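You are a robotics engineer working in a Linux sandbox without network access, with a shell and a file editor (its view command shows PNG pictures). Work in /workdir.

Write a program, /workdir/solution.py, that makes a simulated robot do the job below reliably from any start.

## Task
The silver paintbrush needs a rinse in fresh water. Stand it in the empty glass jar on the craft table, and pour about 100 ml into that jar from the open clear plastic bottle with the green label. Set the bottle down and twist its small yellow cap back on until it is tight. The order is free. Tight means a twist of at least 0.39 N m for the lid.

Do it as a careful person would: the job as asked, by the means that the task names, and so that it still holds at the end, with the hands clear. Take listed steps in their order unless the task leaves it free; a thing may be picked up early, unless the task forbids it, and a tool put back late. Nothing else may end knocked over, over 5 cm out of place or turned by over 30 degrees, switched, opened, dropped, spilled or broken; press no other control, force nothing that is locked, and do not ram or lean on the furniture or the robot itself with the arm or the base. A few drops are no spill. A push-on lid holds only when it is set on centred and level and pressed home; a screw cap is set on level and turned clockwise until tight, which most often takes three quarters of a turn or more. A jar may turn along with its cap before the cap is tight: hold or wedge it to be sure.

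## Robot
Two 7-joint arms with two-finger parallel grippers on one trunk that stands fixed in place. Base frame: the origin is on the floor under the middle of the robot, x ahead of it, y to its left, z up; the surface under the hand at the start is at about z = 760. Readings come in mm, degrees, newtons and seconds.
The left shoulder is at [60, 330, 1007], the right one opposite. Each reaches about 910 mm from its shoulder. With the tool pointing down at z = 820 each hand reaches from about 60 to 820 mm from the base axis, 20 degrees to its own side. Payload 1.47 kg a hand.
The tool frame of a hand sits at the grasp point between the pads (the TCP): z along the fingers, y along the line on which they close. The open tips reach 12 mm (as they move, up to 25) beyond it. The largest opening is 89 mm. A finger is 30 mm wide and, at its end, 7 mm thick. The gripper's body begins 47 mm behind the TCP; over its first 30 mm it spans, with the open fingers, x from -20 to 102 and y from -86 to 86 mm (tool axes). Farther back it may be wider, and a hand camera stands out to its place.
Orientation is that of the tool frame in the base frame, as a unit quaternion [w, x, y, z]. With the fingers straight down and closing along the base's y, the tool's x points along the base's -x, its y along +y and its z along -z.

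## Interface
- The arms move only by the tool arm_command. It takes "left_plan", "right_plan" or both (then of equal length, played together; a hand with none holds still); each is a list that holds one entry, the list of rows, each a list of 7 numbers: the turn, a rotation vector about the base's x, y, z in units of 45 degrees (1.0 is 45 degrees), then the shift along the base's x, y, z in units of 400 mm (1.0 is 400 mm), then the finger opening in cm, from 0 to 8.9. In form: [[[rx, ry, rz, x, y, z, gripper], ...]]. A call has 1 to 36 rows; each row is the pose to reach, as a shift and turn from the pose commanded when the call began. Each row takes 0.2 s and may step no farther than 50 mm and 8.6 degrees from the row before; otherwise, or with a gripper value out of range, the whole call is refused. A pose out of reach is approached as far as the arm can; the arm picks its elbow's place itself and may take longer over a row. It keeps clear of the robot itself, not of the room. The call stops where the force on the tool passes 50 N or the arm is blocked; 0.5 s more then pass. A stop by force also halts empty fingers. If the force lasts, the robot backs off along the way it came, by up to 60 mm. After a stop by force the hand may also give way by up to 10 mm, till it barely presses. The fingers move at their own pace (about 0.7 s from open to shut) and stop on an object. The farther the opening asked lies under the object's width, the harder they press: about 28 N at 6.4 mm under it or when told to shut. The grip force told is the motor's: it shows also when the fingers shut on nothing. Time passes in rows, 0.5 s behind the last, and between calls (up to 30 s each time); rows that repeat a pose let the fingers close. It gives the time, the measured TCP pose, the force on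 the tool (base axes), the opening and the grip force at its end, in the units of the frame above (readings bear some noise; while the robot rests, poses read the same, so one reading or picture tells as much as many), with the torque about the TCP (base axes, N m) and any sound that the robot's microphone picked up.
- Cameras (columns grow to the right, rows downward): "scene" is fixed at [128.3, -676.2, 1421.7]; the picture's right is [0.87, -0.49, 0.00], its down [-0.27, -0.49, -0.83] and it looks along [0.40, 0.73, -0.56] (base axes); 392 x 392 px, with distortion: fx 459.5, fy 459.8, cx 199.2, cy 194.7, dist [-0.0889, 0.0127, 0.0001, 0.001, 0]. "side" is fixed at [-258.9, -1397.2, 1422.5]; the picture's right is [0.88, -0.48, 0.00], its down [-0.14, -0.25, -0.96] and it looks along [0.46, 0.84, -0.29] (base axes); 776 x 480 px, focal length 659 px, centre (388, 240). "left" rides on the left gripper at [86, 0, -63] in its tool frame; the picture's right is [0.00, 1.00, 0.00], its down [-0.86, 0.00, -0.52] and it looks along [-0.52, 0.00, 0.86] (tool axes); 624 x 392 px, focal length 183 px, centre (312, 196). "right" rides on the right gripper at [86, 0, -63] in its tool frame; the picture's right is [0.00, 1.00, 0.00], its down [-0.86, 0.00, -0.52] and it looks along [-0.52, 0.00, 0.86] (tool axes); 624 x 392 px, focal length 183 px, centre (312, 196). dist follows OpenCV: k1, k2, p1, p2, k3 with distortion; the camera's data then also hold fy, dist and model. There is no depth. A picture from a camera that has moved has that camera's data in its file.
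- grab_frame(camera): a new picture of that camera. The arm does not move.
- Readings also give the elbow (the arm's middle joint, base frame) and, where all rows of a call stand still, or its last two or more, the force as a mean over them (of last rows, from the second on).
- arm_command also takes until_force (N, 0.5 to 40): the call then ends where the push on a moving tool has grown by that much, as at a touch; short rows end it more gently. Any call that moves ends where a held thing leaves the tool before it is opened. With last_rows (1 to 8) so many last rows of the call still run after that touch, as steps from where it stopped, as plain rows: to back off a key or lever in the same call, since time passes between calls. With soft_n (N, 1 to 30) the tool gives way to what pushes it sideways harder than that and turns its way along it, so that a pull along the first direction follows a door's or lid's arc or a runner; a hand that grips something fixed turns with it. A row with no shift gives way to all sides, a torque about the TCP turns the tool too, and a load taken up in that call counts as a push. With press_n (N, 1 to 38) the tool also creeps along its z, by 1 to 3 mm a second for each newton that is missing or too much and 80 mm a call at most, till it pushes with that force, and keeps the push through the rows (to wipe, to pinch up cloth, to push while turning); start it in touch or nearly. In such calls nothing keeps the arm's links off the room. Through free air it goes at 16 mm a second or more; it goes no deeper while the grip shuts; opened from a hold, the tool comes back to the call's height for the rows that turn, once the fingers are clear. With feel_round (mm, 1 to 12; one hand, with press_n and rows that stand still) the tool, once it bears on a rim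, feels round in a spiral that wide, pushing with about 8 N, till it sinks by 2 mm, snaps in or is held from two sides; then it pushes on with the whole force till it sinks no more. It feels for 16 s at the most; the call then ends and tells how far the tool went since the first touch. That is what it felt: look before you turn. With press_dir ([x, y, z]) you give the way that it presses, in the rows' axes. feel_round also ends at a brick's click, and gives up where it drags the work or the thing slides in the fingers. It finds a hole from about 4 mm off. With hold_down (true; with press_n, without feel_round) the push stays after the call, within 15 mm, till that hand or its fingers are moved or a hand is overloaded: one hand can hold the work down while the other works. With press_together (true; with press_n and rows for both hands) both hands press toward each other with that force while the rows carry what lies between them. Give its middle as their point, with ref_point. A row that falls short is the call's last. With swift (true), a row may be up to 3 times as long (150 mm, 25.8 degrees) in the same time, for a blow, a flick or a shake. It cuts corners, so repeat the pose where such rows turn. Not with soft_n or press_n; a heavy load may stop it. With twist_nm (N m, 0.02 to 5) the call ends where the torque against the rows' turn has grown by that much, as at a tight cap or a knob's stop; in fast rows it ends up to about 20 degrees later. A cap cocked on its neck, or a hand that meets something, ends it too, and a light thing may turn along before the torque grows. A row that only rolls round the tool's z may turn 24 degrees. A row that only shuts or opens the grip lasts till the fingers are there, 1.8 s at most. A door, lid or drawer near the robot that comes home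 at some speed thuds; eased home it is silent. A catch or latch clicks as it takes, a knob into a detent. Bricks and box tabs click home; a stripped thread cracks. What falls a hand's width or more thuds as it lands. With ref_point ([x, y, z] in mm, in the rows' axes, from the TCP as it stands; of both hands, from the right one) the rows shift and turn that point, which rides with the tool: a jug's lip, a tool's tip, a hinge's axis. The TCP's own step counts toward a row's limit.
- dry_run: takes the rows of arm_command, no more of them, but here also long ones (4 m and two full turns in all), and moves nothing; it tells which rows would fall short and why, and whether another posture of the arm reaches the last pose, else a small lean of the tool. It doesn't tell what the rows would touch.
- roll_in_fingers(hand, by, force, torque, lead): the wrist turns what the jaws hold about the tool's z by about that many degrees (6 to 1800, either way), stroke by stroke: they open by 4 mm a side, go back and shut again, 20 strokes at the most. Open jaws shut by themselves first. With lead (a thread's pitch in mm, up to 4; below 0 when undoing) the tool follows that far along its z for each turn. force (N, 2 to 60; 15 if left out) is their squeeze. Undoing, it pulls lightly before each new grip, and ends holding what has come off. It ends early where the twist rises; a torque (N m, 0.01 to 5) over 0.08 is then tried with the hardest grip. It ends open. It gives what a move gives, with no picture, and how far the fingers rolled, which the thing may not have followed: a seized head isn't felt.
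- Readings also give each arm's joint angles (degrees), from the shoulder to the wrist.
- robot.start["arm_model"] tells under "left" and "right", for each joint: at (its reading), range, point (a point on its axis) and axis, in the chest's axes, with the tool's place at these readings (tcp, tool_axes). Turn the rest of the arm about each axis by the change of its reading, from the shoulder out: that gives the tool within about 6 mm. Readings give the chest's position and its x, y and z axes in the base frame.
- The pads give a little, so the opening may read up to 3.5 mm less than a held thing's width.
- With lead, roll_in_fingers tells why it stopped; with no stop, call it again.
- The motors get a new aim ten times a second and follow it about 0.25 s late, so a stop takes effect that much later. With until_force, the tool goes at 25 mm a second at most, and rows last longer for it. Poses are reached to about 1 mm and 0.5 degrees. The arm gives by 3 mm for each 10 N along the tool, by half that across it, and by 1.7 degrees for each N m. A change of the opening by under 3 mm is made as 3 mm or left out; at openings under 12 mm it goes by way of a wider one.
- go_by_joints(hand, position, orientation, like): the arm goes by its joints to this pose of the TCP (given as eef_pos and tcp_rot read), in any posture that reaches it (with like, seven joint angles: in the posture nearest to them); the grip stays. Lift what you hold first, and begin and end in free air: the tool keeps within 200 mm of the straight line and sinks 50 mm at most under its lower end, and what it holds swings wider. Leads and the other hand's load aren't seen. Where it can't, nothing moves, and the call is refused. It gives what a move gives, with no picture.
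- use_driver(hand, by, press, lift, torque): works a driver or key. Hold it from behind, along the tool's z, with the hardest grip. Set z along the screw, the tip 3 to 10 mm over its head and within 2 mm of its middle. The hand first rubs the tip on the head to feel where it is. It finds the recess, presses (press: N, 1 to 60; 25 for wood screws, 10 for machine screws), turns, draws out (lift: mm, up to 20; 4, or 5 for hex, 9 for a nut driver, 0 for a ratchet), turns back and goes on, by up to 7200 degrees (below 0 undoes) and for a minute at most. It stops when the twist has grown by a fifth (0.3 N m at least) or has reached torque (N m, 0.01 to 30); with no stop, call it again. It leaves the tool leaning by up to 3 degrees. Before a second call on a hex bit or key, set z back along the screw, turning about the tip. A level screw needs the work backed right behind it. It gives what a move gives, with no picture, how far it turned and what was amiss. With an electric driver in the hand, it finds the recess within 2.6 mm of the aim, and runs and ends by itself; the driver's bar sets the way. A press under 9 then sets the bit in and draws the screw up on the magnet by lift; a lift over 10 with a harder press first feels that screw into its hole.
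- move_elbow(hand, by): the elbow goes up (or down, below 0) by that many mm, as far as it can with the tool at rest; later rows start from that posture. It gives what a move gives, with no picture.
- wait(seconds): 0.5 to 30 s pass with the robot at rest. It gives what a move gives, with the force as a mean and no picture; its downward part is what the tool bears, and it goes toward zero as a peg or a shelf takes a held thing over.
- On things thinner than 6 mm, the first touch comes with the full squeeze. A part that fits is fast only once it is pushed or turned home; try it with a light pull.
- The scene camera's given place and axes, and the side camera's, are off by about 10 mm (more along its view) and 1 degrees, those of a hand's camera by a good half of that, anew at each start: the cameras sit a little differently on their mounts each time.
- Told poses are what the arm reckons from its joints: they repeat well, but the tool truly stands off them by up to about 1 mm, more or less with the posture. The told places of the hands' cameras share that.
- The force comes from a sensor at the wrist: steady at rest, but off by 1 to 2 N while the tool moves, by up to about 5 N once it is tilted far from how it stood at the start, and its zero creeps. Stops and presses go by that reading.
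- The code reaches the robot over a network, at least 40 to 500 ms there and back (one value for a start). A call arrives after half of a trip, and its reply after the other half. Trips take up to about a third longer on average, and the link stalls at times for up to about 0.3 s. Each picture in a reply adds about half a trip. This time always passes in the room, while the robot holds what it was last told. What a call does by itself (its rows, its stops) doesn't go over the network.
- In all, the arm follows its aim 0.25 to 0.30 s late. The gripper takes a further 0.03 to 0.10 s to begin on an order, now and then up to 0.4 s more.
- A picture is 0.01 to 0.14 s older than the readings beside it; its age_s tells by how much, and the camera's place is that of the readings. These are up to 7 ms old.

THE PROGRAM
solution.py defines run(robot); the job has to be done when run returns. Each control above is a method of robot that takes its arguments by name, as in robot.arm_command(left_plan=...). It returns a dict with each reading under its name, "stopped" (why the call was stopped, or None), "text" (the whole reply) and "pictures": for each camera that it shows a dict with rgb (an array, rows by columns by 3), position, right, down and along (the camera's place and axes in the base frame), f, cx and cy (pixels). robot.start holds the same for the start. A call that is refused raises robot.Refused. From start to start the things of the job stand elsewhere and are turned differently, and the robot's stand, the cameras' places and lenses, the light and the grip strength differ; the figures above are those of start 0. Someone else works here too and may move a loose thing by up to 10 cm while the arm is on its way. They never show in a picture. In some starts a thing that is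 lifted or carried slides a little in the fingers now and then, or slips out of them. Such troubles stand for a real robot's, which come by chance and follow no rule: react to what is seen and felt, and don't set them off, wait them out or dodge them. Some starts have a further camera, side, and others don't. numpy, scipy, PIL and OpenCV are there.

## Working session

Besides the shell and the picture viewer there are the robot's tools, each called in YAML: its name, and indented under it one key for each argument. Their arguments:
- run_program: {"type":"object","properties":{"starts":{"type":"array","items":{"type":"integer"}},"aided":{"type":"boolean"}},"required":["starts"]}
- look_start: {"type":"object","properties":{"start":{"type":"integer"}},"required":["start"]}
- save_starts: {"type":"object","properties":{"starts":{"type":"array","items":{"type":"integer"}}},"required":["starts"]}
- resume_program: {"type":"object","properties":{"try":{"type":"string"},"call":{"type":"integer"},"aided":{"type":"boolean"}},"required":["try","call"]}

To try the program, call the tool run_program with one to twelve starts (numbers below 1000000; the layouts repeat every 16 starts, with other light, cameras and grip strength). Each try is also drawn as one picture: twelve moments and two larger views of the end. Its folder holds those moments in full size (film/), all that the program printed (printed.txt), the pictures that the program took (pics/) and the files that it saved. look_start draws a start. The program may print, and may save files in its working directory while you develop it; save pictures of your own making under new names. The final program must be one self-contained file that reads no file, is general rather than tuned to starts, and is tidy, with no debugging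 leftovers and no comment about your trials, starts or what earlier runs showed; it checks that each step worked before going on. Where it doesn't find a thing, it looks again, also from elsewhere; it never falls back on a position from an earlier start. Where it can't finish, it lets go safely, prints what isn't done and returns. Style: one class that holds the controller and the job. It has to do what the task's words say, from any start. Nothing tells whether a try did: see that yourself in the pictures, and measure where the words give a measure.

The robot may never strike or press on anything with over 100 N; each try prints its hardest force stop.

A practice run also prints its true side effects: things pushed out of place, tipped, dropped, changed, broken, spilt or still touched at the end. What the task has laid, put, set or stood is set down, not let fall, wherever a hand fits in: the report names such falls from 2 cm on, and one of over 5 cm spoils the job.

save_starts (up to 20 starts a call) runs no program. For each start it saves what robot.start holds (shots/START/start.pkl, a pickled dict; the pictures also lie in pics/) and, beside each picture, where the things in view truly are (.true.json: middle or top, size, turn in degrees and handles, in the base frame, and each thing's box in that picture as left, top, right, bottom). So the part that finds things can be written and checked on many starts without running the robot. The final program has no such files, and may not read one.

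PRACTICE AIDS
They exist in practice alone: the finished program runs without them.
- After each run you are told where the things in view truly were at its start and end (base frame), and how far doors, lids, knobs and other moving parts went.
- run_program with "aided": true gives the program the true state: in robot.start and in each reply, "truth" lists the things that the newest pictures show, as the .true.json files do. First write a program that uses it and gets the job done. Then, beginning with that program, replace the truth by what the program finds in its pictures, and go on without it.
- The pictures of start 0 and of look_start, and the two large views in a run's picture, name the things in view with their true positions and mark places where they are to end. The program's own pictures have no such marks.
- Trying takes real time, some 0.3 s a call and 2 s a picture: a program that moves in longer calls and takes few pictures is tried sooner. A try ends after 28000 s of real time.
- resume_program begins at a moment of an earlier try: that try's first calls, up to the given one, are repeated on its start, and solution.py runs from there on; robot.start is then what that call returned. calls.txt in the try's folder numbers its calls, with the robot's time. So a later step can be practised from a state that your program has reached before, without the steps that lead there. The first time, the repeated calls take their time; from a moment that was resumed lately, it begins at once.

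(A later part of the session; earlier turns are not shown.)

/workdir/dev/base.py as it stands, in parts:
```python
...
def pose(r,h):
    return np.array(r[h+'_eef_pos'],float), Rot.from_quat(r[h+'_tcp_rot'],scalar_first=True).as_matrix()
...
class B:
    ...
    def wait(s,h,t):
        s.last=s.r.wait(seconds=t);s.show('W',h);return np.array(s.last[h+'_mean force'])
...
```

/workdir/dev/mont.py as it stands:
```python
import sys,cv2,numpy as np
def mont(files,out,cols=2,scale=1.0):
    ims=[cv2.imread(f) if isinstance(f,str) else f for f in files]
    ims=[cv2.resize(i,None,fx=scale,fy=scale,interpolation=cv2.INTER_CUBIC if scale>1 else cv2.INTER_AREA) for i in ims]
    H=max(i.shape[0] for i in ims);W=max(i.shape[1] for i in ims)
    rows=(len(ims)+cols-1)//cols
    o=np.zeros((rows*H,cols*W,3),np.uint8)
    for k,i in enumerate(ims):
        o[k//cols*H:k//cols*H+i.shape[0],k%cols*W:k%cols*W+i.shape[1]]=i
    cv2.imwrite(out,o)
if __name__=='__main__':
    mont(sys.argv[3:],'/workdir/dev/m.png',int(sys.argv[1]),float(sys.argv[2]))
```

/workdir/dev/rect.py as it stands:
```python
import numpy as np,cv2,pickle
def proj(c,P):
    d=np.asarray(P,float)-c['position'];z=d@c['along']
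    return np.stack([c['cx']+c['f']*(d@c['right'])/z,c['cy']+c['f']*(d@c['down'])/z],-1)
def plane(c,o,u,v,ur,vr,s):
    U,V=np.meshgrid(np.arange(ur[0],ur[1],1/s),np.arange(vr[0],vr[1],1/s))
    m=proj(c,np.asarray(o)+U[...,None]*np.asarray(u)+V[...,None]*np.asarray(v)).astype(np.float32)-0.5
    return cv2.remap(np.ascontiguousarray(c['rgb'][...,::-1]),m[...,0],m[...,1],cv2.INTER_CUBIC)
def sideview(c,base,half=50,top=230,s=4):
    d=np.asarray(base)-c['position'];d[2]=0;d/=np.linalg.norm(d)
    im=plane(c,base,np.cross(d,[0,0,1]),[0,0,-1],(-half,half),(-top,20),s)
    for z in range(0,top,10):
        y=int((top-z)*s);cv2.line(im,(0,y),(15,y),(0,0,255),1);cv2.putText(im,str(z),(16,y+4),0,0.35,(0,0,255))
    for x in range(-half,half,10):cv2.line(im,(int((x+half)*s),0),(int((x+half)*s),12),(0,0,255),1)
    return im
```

View /workdir/dev/m.png

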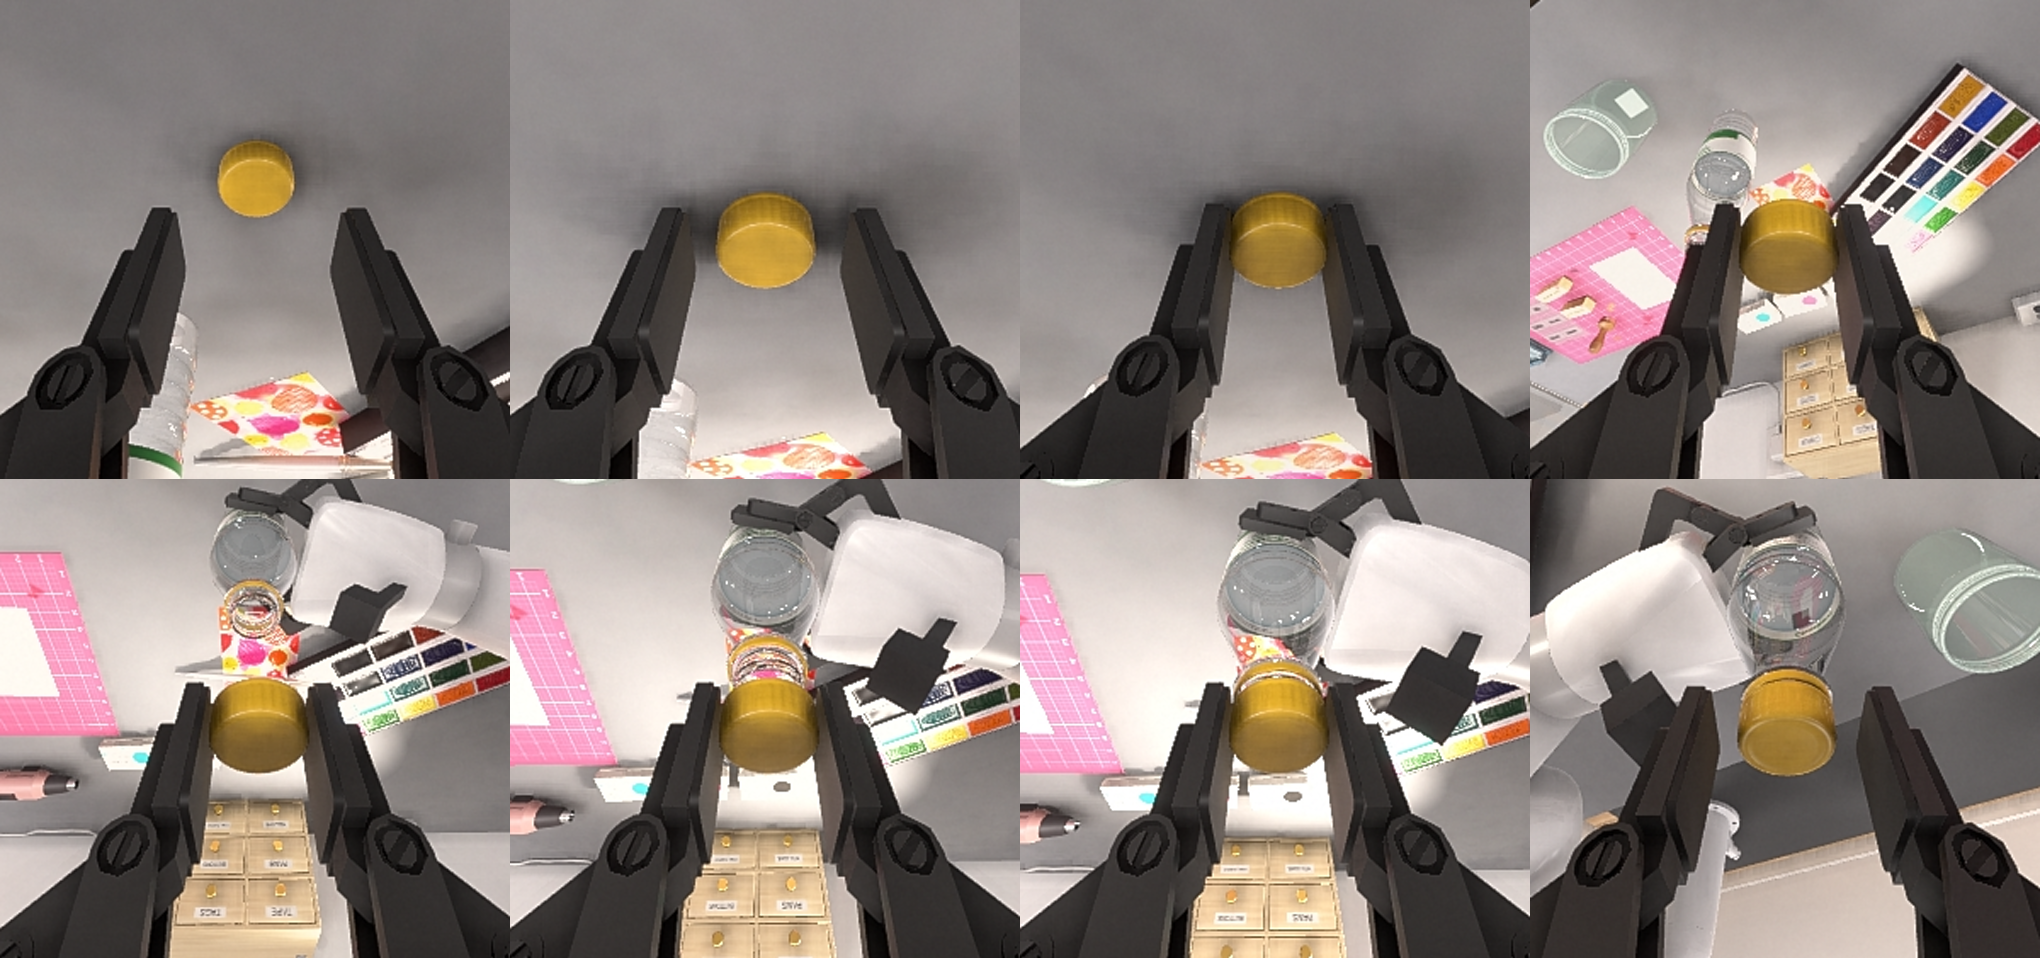

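```bash
cd /workdir
python3 dev/mont.py 2 1 shots/7/pics/000_side.png shots/6/pics/000_side.png shots/3/pics/000_side.png shots/8/pics/000_side.png shots/9/pics/000_side.png shots/14/pics/000_side.png
```

```text
(no output)
```

View /workdir/dev/m.png

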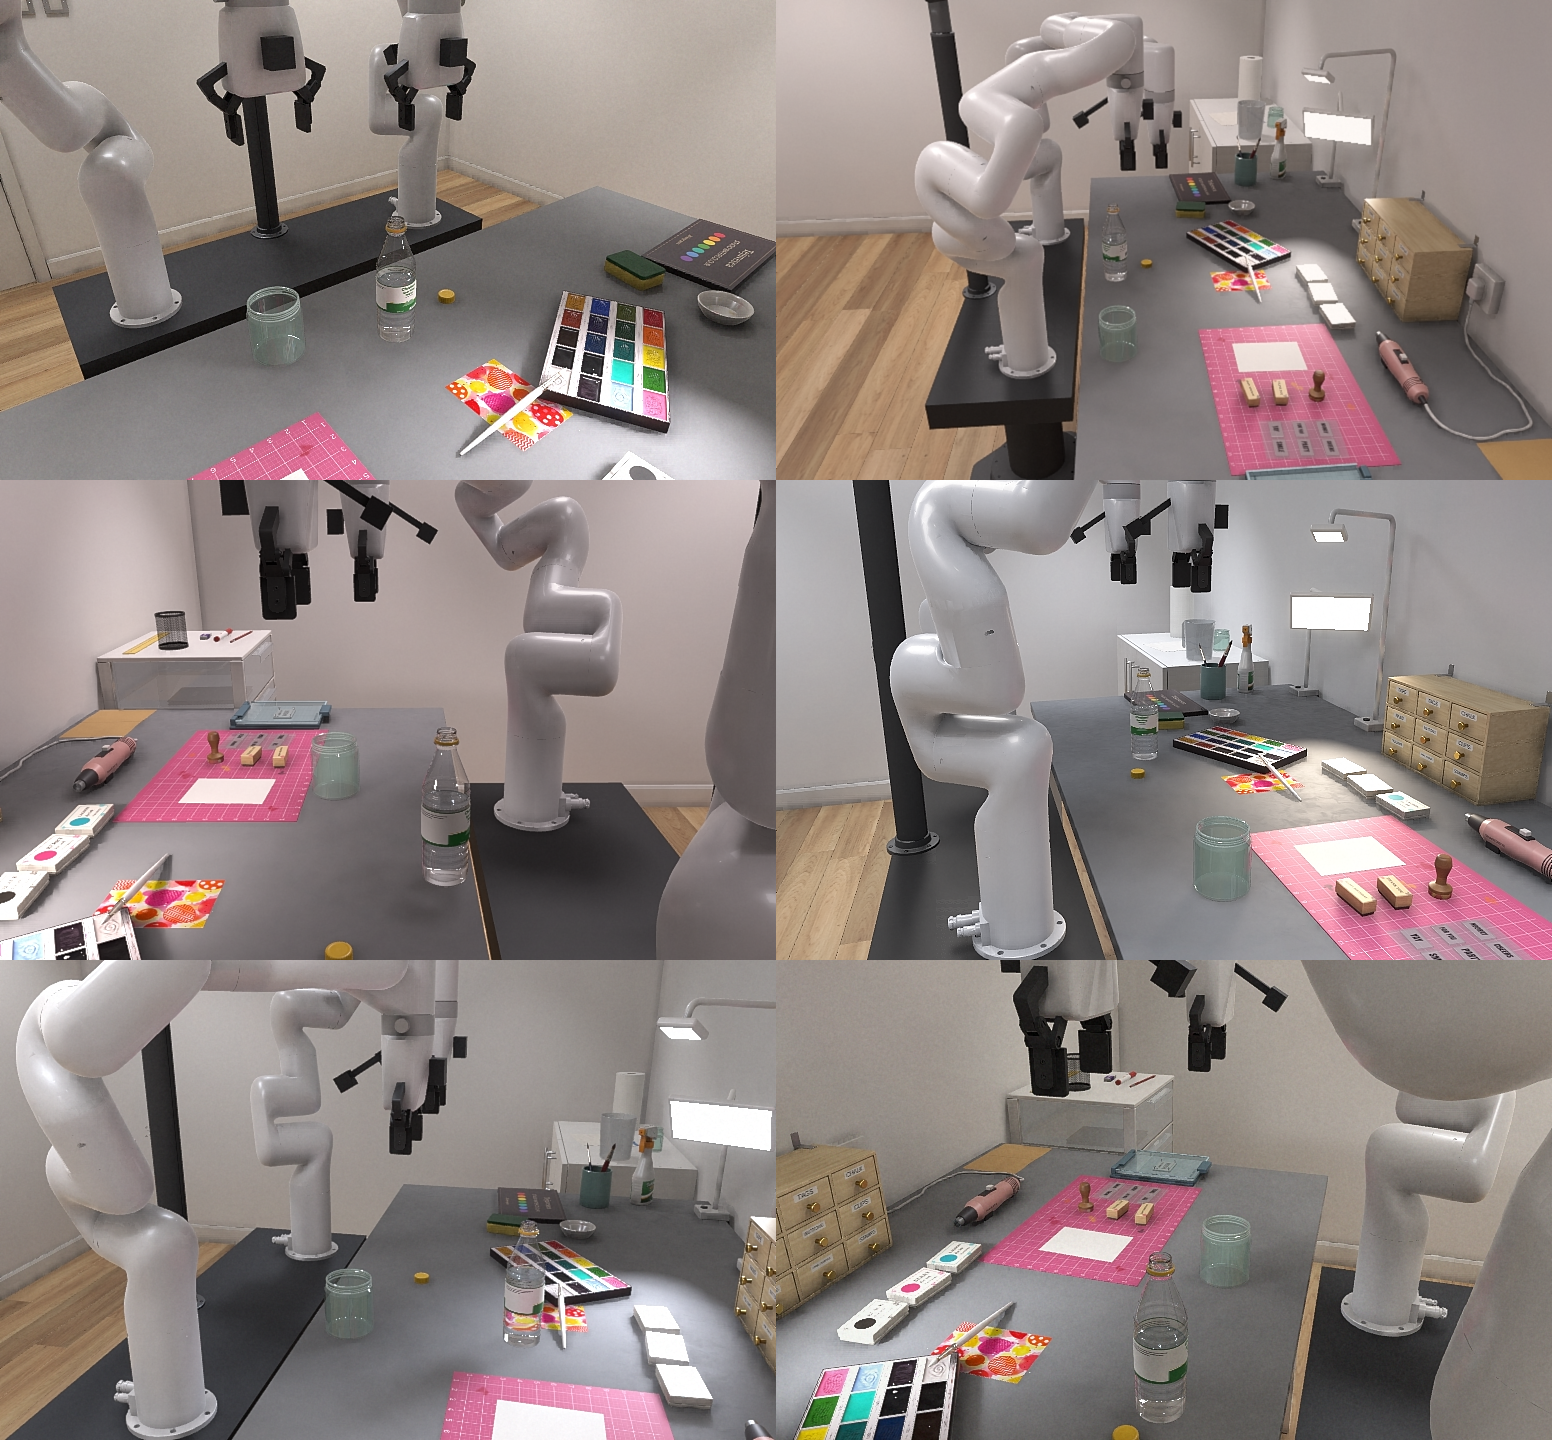

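```bash
cd /workdir; python3 - <<'EOF'
import pickle,numpy as np
def tri(obs):
    A=np.zeros((3,3));b=np.zeros(3)
    for s,u,v,off in obs:
        c=pickle.load(open(f'shots/{s}/start.pkl','rb'))['pictures']['side']
        d=c['along']+c['right']*(u-c['cx'])/c['f']+c['down']*(v-c['cy'])/c['f'];d/=np.linalg.norm(d)
        M=np.eye(3)-np.outer(d,d);A+=M;b+=M@(c['position']-[0,off,0])
    return np.linalg.solve(A,b).round()
print('lamp head',tri([(6,541,77,0),(8,552,53,100),(9,682,68,100),(0,464,102,0)]))
print('panel left-bottom',tri([(6,529,137,0),(8,515,147,100),(9,672,172,100),(0,429,171,0)]))
print('pencil cup',tri([(6,470,160,0),(8,437,188,100),(9,596,212,100),(0,358,206,0)]))
print('drawer front-left-top',tri([(6,588,200,0),(8,612,196,100),(0,515,213,0)]))
print('pole foot',tri([(6,205,292,0),(8,137,365,0),(7,268,231,0),(0,148,369,0)]))
EOF
```

```text
lamp head [ 803.  113. 1271.]
panel left-bottom [ 869.  393. 1027.]
pencil cup [742. 660. 864.]
drawer front-left-top [934.  28. 961.]
pole foot [-100.  -10.  745.]
```

```bash
cd /workdir
cd dev; python3 -c "
import cv2,numpy as np
from mont import mont
o=[]
for f in ['../runs/002_start0/pics/022_left.png','../runs/002_start0/pics/015_right.png']:
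    i=cv2.imread(f)[220:392,60:300].astype(float)/255
    i=(i**0.5*255).astype(np.uint8)
    i=cv2.resize(i,None,fx=4,fy=4,interpolation=cv2.INTER_CUBIC)
    for x in range(60,300,20):cv2.putText(i,str(x),((x-60)*4,10),0,0.35,(0,0,255));cv2.line(i,((x-60)*4,0),((x-60)*4,20),(0,0,255))
    for y in range(220,392,20):cv2.putText(i,str(y),(0,(y-220)*4),0,0.35,(0,0,255));cv2.line(i,(0,(y-220)*4),(30,(y-220)*4),(0,0,255))
    o.append(i)
mont(o,'m.png',2,1)
"
```

```text
(no output)
```

View /workdir/dev/m.png

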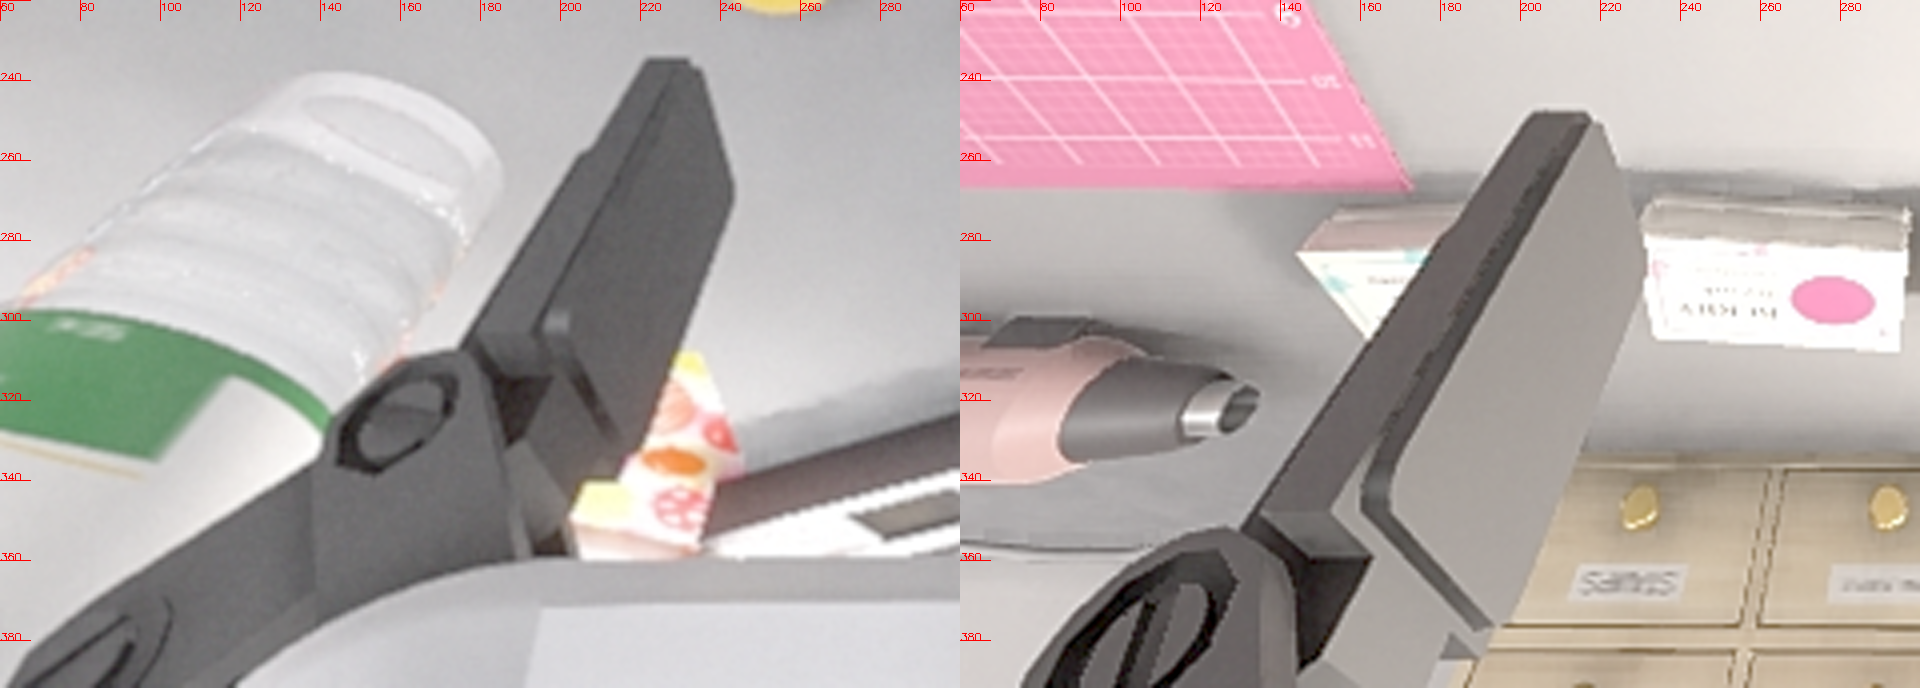

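```bash
cd /workdir/dev; python3 -c "
from base import *
for r in ('002','005'):
  for c,l,p,*_ in pickle.load(open(f'../runs/{r}_start0/log.pkl','rb')):
    if c in('left','right'):
        t,R=pose(l,c);print(r,c,t,R.T@(p['position']-t),np.round(R.T@p['along'],4).tolist(),np.round(R.T@p['right'],4).tolist())
"
```

```text
002 right [ 440.3  -47.3 1029.5] [ 87.35  -0.87 -63.05] [-0.5171, 0.0024, 0.8559] [0.0027, 1.0, -0.0011]
002 right [ 349.6 -185.6  920.1] [ 87.3    0.23 -63.2 ] [-0.5194, -0.0021, 0.8546] [-0.002, 1.0, 0.0014]
002 right [625.  -80.3 870.6] [ 87.38  -0.83 -63.37] [-0.5161, 0.0005, 0.8565] [0.0002, 1.0, -0.0004]
002 left [349.2 120.3 829.9] [ 85.75  -0.27 -63.06] [-0.5186, -0.0003, 0.855] [0.0007, 1.0, 0.0008]
002 left [399.8 149.9 950.7] [ 86.46  -0.5  -62.66] [-0.5171, -0.0009, 0.8559] [0.0002, 1.0, 0.0012]
002 left [421.4  39.7 879.4] [ 85.79   0.15 -62.64] [-0.5163, -0.0001, 0.8565] [0.0017, 1.0, 0.0011]
005 right [350.3  70.  820. ] [ 87.05  -1.52 -62.85] [-0.5168, 0.0012, 0.8562] [0.0014, 1.0001, -0.0005]
005 right [350.   70.1 786.1] [ 86.58  -0.83 -63.21] [-0.5173, 0.0006, 0.8558] [0.0013, 1.0001, 0.0001]
005 right [350.2  69.7 785.8] [ 86.81  -0.84 -63.31] [-0.5171, 0.0002, 0.8558] [0.0009, 1.0001, 0.0003]
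005 right [ 350.3   69.4 1089.7] [ 86.82  -0.82 -63.48] [-0.5165, -0.0001, 0.8563] [0.0011, 1.0, 0.0006]
005 right [ 421.1  -46.4 1059.9] [ 87.65  -0.77 -62.65] [-0.5167, 0.0016, 0.8561] [0.0025, 1.0, -0.0003]
005 right [ 420.7  -47.6 1006.2] [ 87.55  -0.44 -63.15] [-0.5163, -0.0004, 0.8564] [0.002, 1.0, 0.0015]
005 left [419.9 -52.8 844.6] [ 86.34  -0.26 -62.66] [-0.5181, 0.0, 0.8554] [0.0011, 1.0, 0.0006]
005 right [420.7 -47.2 990.7] [ 87.45  -0.6  -63.35] [-0.5177, 0.0003, 0.8555] [0.0019, 1.0, 0.0009]
005 right [420.7 -46.3 988.2] [ 85.71   0.8  -63.12] [-0.5187, 0.0014, 0.8551] [0.0002, 1.0, -0.0016]
```

save_starts:
  starts: [16,17,18,19,20,21,22,23,24,25,26,27,28,29,30,31,32,33,34,35]

```text
shots/16: start.pkl, pics/000_scene.true.json, pics/000_right.true.json, pics/000_left.true.json, pics/000_side.true.json
shots/17: start.pkl, pics/000_scene.true.json, pics/000_right.true.json, pics/000_left.true.json, pics/000_side.true.json
shots/18: start.pkl, pics/000_scene.true.json, pics/000_right.true.json, pics/000_left.true.json, pics/000_side.true.json
shots/19: start.pkl, pics/000_scene.true.json, pics/000_right.true.json, pics/000_left.true.json, pics/000_side.true.json
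shots/20: start.pkl, pics/000_scene.true.json, pics/000_right.true.json, pics/000_left.true.json, pics/000_side.true.json
shots/21: start.pkl, pics/000_scene.true.json, pics/000_right.true.json, pics/000_left.true.json, pics/000_side.true.json
shots/22: start.pkl, pics/000_scene.true.json, pics/000_right.true.json, pics/000_left.true.json, pics/000_side.true.json
shots/23: start.pkl, pics/000_scene.true.json, pics/000_right.true.json, pics/000_left.true.json, pics/000_side.true.json
shots/24: start.pkl, pics/000_scene.true.json, pics/000_right.true.json, pics/000_left.true.json, pics/000_side.true.json
shots/25: start.pkl, pics/000_scene.true.json, pics/000_right.true.json, pics/000_left.true.json, pics/000_side.true.json
shots/26: start.pkl, pics/000_scene.true.json, pics/000_right.true.json, pics/000_left.true.json, pics/000_side.true.json
shots/27: start.pkl, pics/000_scene.true.json, pics/000_right.true.json, pics/000_left.true.json, pics/000_side.true.json
shots/28: start.pkl, pics/000_scene.true.json, pics/000_right.true.json, pics/000_left.true.json, pics/000_side.true.json
shots/29: start.pkl, pics/000_scene.true.json, pics/000_right.true.json, pics/000_left.true.json, pics/000_side.true.json
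shots/30: start.pkl, pics/000_scene.true.json, pics/000_right.true.json, pics/000_left.true.json, pics/000_side.true.json
shots/31: start.pkl, pics/000_scene.true.json, pics/000_right.true.json, pics/000_left.true.json, pics/000_side.true.json
shots/32: start.pkl, pics/000_scene.true.json, pics/000_right.true.json, pics/000_left.true.json, pics/000_side.true.json
shots/33: start.pkl, pics/000_scene.true.json, pics/000_right.true.json, pics/000_left.true.json, pics/000_side.true.json
shots/34: start.pkl, pics/000_scene.true.json, pics/000_right.true.json, pics/000_left.true.json, pics/000_side.true.json
shots/35: start.pkl, pics/000_scene.true.json, pics/000_right.true.json, pics/000_left.true.json, pics/000_side.true.json
```

```bash
cd /workdir/dev; cat > fing.py <<'EOF'
import numpy as np,cv2,pickle,sys
from scipy.spatial.transform import Rotation as Rot
from scipy.optimize import least_squares
from scipy.ndimage import map_coordinates, gaussian_filter
np.set_printoptions(precision=2,suppress=True,linewidth=200)
a=np.array([-0.5165,0,0.8563]);a/=np.linalg.norm(a);r=np.array([0,1.,0]);M0=np.array([r,np.cross(a,r),a]);C0=np.array([86.2,0,-63.2]);F=183.4
def back(u,v,ax,val):
    d=M0.T@[(u-312)/F,(v-196)/F,1];return C0+d*(val-C0[ax])/d[ax]
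def proj(x,P):
    M=Rot.from_rotvec(np.radians(x[3:])).as_matrix()@M0
    d=(P-C0-x[:3])@M.T;return d[...,:2]/d[...,2:]*F+[311.5,195.5]
if __name__=='__main__':
    for uv,ax,val in [((221,234.5),0,15),((232,234.5),0,15),((235,238),1,-44.4),((243.5,266),1,-44.4),((243,272),1,-44.4),((222,318),1,-44.4),((220,236),0,15),((207,256),0,15),((203,260),0,15),((176,305),0,15),((165,309),0,15),((143,326),0,15),((135,334),0,15),((75,371),0,15)]:
        print(uv,back(*uv,ax,val))
EOF
python3 fing.py
```

```text
(221, 234.5) [ 15.   -50.74  13.28]
(232, 234.5) [ 15.   -44.61  13.28]
(235, 238) [ 10.84 -44.4   14.85]
(243.5, 266) [-14.05 -44.4   15.16]
(243, 272) [-16.63 -44.4   12.6 ]
(222, 318) [-12.07 -44.4  -16.81]
(220, 236) [ 15.   -50.79  12.09]
(207, 256) [ 15.   -51.17  -1.77]
(203, 260) [ 15.   -51.9   -4.16]
(176, 305) [ 15.   -51.49 -25.06]
(165, 309) [ 15.   -54.66 -26.51]
(143, 326) [ 15.   -58.4  -32.13]
(135, 334) [ 15.   -59.2  -34.52]
(75, 371) [ 15.   -68.99 -43.8 ]
```

```bash
cd /workdir/dev; cat > fing2.py <<'EOF'
from fing import *
from scipy.sparse import lil_matrix
# half model (y<0 finger), ordered so that the dark side lies to the right of the way in the picture
def segs(m):
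    xa,zb,zc,yd,ye,xe,xk,yk1,yk2,xl,yl1,yl2,xd=m
    return np.array([[[xa,-44.4,9],[xa,-44.4,-18]],[[10,-44.4,zb],[-10,-44.4,zb]],[[xd,-49.3,zc],[xd,-46,zc]],[[xd,yd,0],[xd,yd,10]],[[xe,ye,-22],[xe,ye,-7]],[[xk,yk1,-31.5],[xk,yk2,-27.5]],[[xl,yl1,-42],[xl,yl2,-36]]])
m0=np.array([-14.5,13.5,13,-51,-52,15,15,-58,-55.3,15,-67,-60.8,15.])
def samples(S,n=8):
    t=np.linspace(0,1,n)[None,:,None]
    P=(S[:,:1]*(1-t)+S[:,1:]*t).reshape(-1,3);T=np.repeat(S[:,1]-S[:,0],n,0)
    return np.r_[P,P*[1,-1,1]],np.r_[T,-T*[1,-1,1]]
def normals(x,P,T):
    u=proj(x,P);t=proj(x,P+T*0.01)-u;t/=np.linalg.norm(t,axis=-1,keepdims=True);return u,np.stack([t[:,1],-t[:,0]],-1)
def samp(g,u):return map_coordinates(g,[u[...,1],u[...,0]],order=1,mode='nearest')
def coarse(g,P,T):
    u,n=normals(np.zeros(6),P,T);G=np.arange(-21,22,1.5)
    X=np.stack(np.meshgrid(G[3:-3],G[3:-3],G),-1).reshape(-1,3)@M0
    d=(P[None]-C0-X[:,None])@M0.T;u=d[...,:2]/d[...,2:]*F+[311.5,195.5]
    L=np.log(gaussian_filter(g,1)+10)
    s=np.clip(samp(L,u+3*n)-samp(L,u-3*n),-0.6,0.6).mean(1)
    return np.r_[X[s.argmax()],0,0,0],s.max()
def measure(g,x,P,T,R=4):
    u,n=normals(x,P,T);s=np.arange(-R-1,R+1.01,0.25)
    pr=samp(gaussian_filter(g,0.7),u[:,None]+s[None,:,None]*n[:,None]);d=pr[:,8:]-pr[:,:-8]
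    k=d.argmax(1);w=np.clip(d-0.6*d.max(1,keepdims=True),0,None)*(abs(np.arange(d.shape[1])-k[:,None])<7)
    off=(w*s[4:-4]).sum(1)/(w.sum(1)+1e-9)
    ok=(d.max(1)>8)&(u[:,1]<388)
    return u+off[:,None]*n,n,ok
if __name__=='__main__':
    G=[];names=[]
    for i in range(36):
        s=pickle.load(open(f'../shots/{i}/start.pkl','rb'))
        for h in ('left','right'):G.append(s['pictures'][h]['rgb'].astype(float).mean(2));names.append((i,h))
    m=m0.copy();P,T=samples(segs(m));X=np.array([coarse(g,P,T)[0] for g in G]);N=len(G)
    ms=np.array([1,2,0.3,2,2,2,3,3,3,3,3,3,0.5]);mp=m0.copy();mp[0]=-15;mp[2]=12.6
    for it in range(5):
        P,T=samples(segs(m));E=[measure(g,x,P,T,5 if it<2 else 2.5) for g,x in zip(G,X)]
        def res(v):
            m=v[:13];P,T=samples(segs(m));X=v[13:].reshape(N,6);o=[]
            for x,(u,n,ok) in zip(X,E):
                e=((proj(x,P)-u)*n).sum(1)*ok/0.5;o+=[np.sign(e)*np.sqrt(np.log1p(e*e)),x/[5,5,7,.4,.4,.4]]
            return np.concatenate(o+[(m-mp)/ms])
        K=len(P)+6;sp=lil_matrix((N*K+13,13+6*N),dtype=int);sp[:,:13]=1
        for i in range(N):sp[i*K:i*K+K,13+6*i:19+6*i]=1
        r=least_squares(res,np.r_[m,X.ravel()],jac_sparsity=sp,max_nfev=25,x_scale='jac');m=r.x[:13];X=r.x[13:].reshape(N,6)
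        print(it,r.cost,m,X.mean(0),X.std(0))
    e=r.fun[:N*K].reshape(N,K)[:,:-6];print(np.sqrt((e**2).mean(1)));print(np.sqrt((e**2).reshape(N,2,7,8).mean((0,1,3))));print(e.reshape(N,2,7,8).mean(0))
    print(np.c_[X[:,:3]@M0.T,X[:,3:]][:12]);print((X[:,:3]@M0.T).std(0))
    pickle.dump((m,dict(zip(names,X))),open('fing.pkl','wb'))
EOF
time python3 fing2.py
```

```text
0 1082.1120696297078 [-14.77  13.32  12.21 -51.19 -57.59   8.36  13.3  -61.33 -59.36   8.85 -73.11 -67.17  15.57] [-0.06  0.24  1.92 -0.06 -0.03  0.03] [4.18 3.36 5.54 0.33 0.23 0.33]
1 905.2878322804536 [-14.74  13.31  12.2  -51.19 -57.71   8.24  13.5  -60.9  -59.34   8.66 -73.33 -67.36  15.59] [-0.02  0.23  1.93 -0.05 -0.03  0.03] [4.17 3.34 5.59 0.31 0.25 0.32]
2 775.324935710399 [-14.74  13.3   12.2  -51.2  -57.71   8.24  13.52 -60.96 -59.3    8.65 -73.32 -67.35  15.58] [-0.02  0.22  1.92 -0.05 -0.03  0.03] [4.17 3.33 5.59 0.31 0.25 0.32]
3 778.1857786529588 [-14.74  13.3   12.2  -51.2  -57.71   8.24  13.51 -60.96 -59.3    8.66 -73.3  -67.33  15.58] [-0.02  0.23  1.91 -0.05 -0.03  0.03] [4.17 3.33 5.59 0.31 0.25 0.32]
4 777.8081930671501 [-14.74  13.29  12.2  -51.2  -57.71   8.24  13.51 -60.96 -59.29   8.66 -73.3  -67.33  15.58] [-0.02  0.23  1.91 -0.05 -0.03  0.03] [4.17 3.33 5.59 0.31 0.25 0.32]
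[0.43 0.32 0.32 0.37 0.42 0.32 0.39 0.44 0.36 0.47 0.51 0.34 0.41 0.49 0.48 0.33 0.42 0.4  0.41 0.45 0.42 0.3  0.38 0.28 0.6  0.29 0.32 0.5  0.29 0.36 0.43 0.39 0.41 0.33 0.44 0.51 0.43 0.34 0.38
 0.44 0.39 0.39 0.34 0.44 0.34 0.28 0.36 0.39 0.44 0.35 0.42 0.34 0.33 0.45 0.31 0.43 0.33 0.4  0.43 0.42 0.43 0.32 0.33 0.38 0.44 0.32 0.52 0.44 0.41 0.36 0.37 0.33]
[0.39 0.37 0.39 0.38 0.28 0.6  0.27]
[[[ 0.01  0.09 -0.04 -0.01  0.01  0.05  0.01 -0.01]
  [ 0.02 -0.04 -0.07  0.02  0.06  0.08  0.02  0.01]
  [-0.1  -0.08 -0.04 -0.03 -0.02 -0.01 -0.02  0.01]
  [-0.   -0.02 -0.03  0.04  0.03  0.05  0.08  0.09]
  [ 0.02 -0.05 -0.   -0.05 -0.04  0.01  0.06  0.09]
  [ 0.52 -0.06 -0.34 -0.33 -0.21 -0.11 -0.01  0.19]
  [ 0.02 -0.   -0.03 -0.05 -0.    0.01 -0.01  0.02]]

 [[-0.08 -0.08 -0.12 -0.05 -0.03  0.01  0.05  0.06]
  [-0.15 -0.1  -0.04 -0.05 -0.    0.    0.02  0.02]
  [-0.16 -0.13 -0.09 -0.03  0.01  0.01  0.06  0.1 ]
  [-0.13 -0.14 -0.11 -0.18 -0.03 -0.01  0.03 -0.  ]
  [-0.   -0.05 -0.06 -0.05 -0.1   0.    0.   -0.02]
  [ 0.56  0.03 -0.24 -0.27 -0.14 -0.02  0.06  0.23]
  [-0.03  0.    0.01  0.02 -0.01 -0.05 -0.02  0.02]]]
[[-1.51  0.38  0.15 -0.07 -0.03  0.21]
 [-1.15 -1.82 16.89 -0.27  0.02  0.06]
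 [ 1.07 -2.21 -3.07 -0.27  0.06 -0.25]
 [-6.36  0.52  1.16 -0.52 -0.2  -0.44]
 [ 2.34 -6.07 -3.41 -0.69  0.21 -0.01]
 [-2.5  -5.75  3.05 -0.58 -0.17  0.13]
 [-0.51 -1.62 -4.82  0.23 -0.01  0.35]
 [-4.95 -4.36  5.08 -0.49  0.09 -0.02]
 [ 5.47 -2.69  3.87  0.01  0.    0.27]
 [ 1.49  2.19 -3.56 -0.4  -0.52 -0.29]
 [-6.16 -2.52  0.99 -0.51  0.43 -0.16]
 [-5.68 -0.    6.5   0.12 -0.27  0.37]]
[3.33 3.4  6.09]
real	0m14.276s
user	0m13.468s
sys	0m0.960s
```

```bash
cd /workdir/dev
cat > maps.py <<'EOF'
import numpy as np,cv2,pickle
from mont import mont
def maps(rgb):
    L=np.log(rgb.astype(np.float32)+8);Y=L.mean(2);c=L-Y[...,None]
    grey=(np.abs(c).max(2)<0.15)&(Y>4.2)&(Y<5.45)
    c=c-np.median(c[grey],0)
    r,g,b=c.transpose(2,0,1)
    yellow=np.clip((g-b-0.15)/0.7,0,1)*np.clip((r-g+0.02)/0.08,0,1)*np.clip((0.6-(r-g))/0.15,0,1)
    green=g-r
    return Y,yellow,green
if __name__=='__main__':
    o=[]
    for i,h in ((3,'right'),(9,'right'),(8,'left'),(20,'right')):
        rgb=pickle.load(open(f'../shots/{i}/start.pkl','rb'))['pictures'][h]['rgb'][:260,100:600]
        Y,y,g=maps(rgb)
        o+=[np.ascontiguousarray(rgb[...,::-1])]+[cv2.cvtColor(np.clip(m*255,0,255).astype(np.uint8),8) for m in (y,g*2.5+0.3)]
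    mont(o,'m.png',3,1.25)
EOF
python3 maps.py
```

```text
(no output)
```

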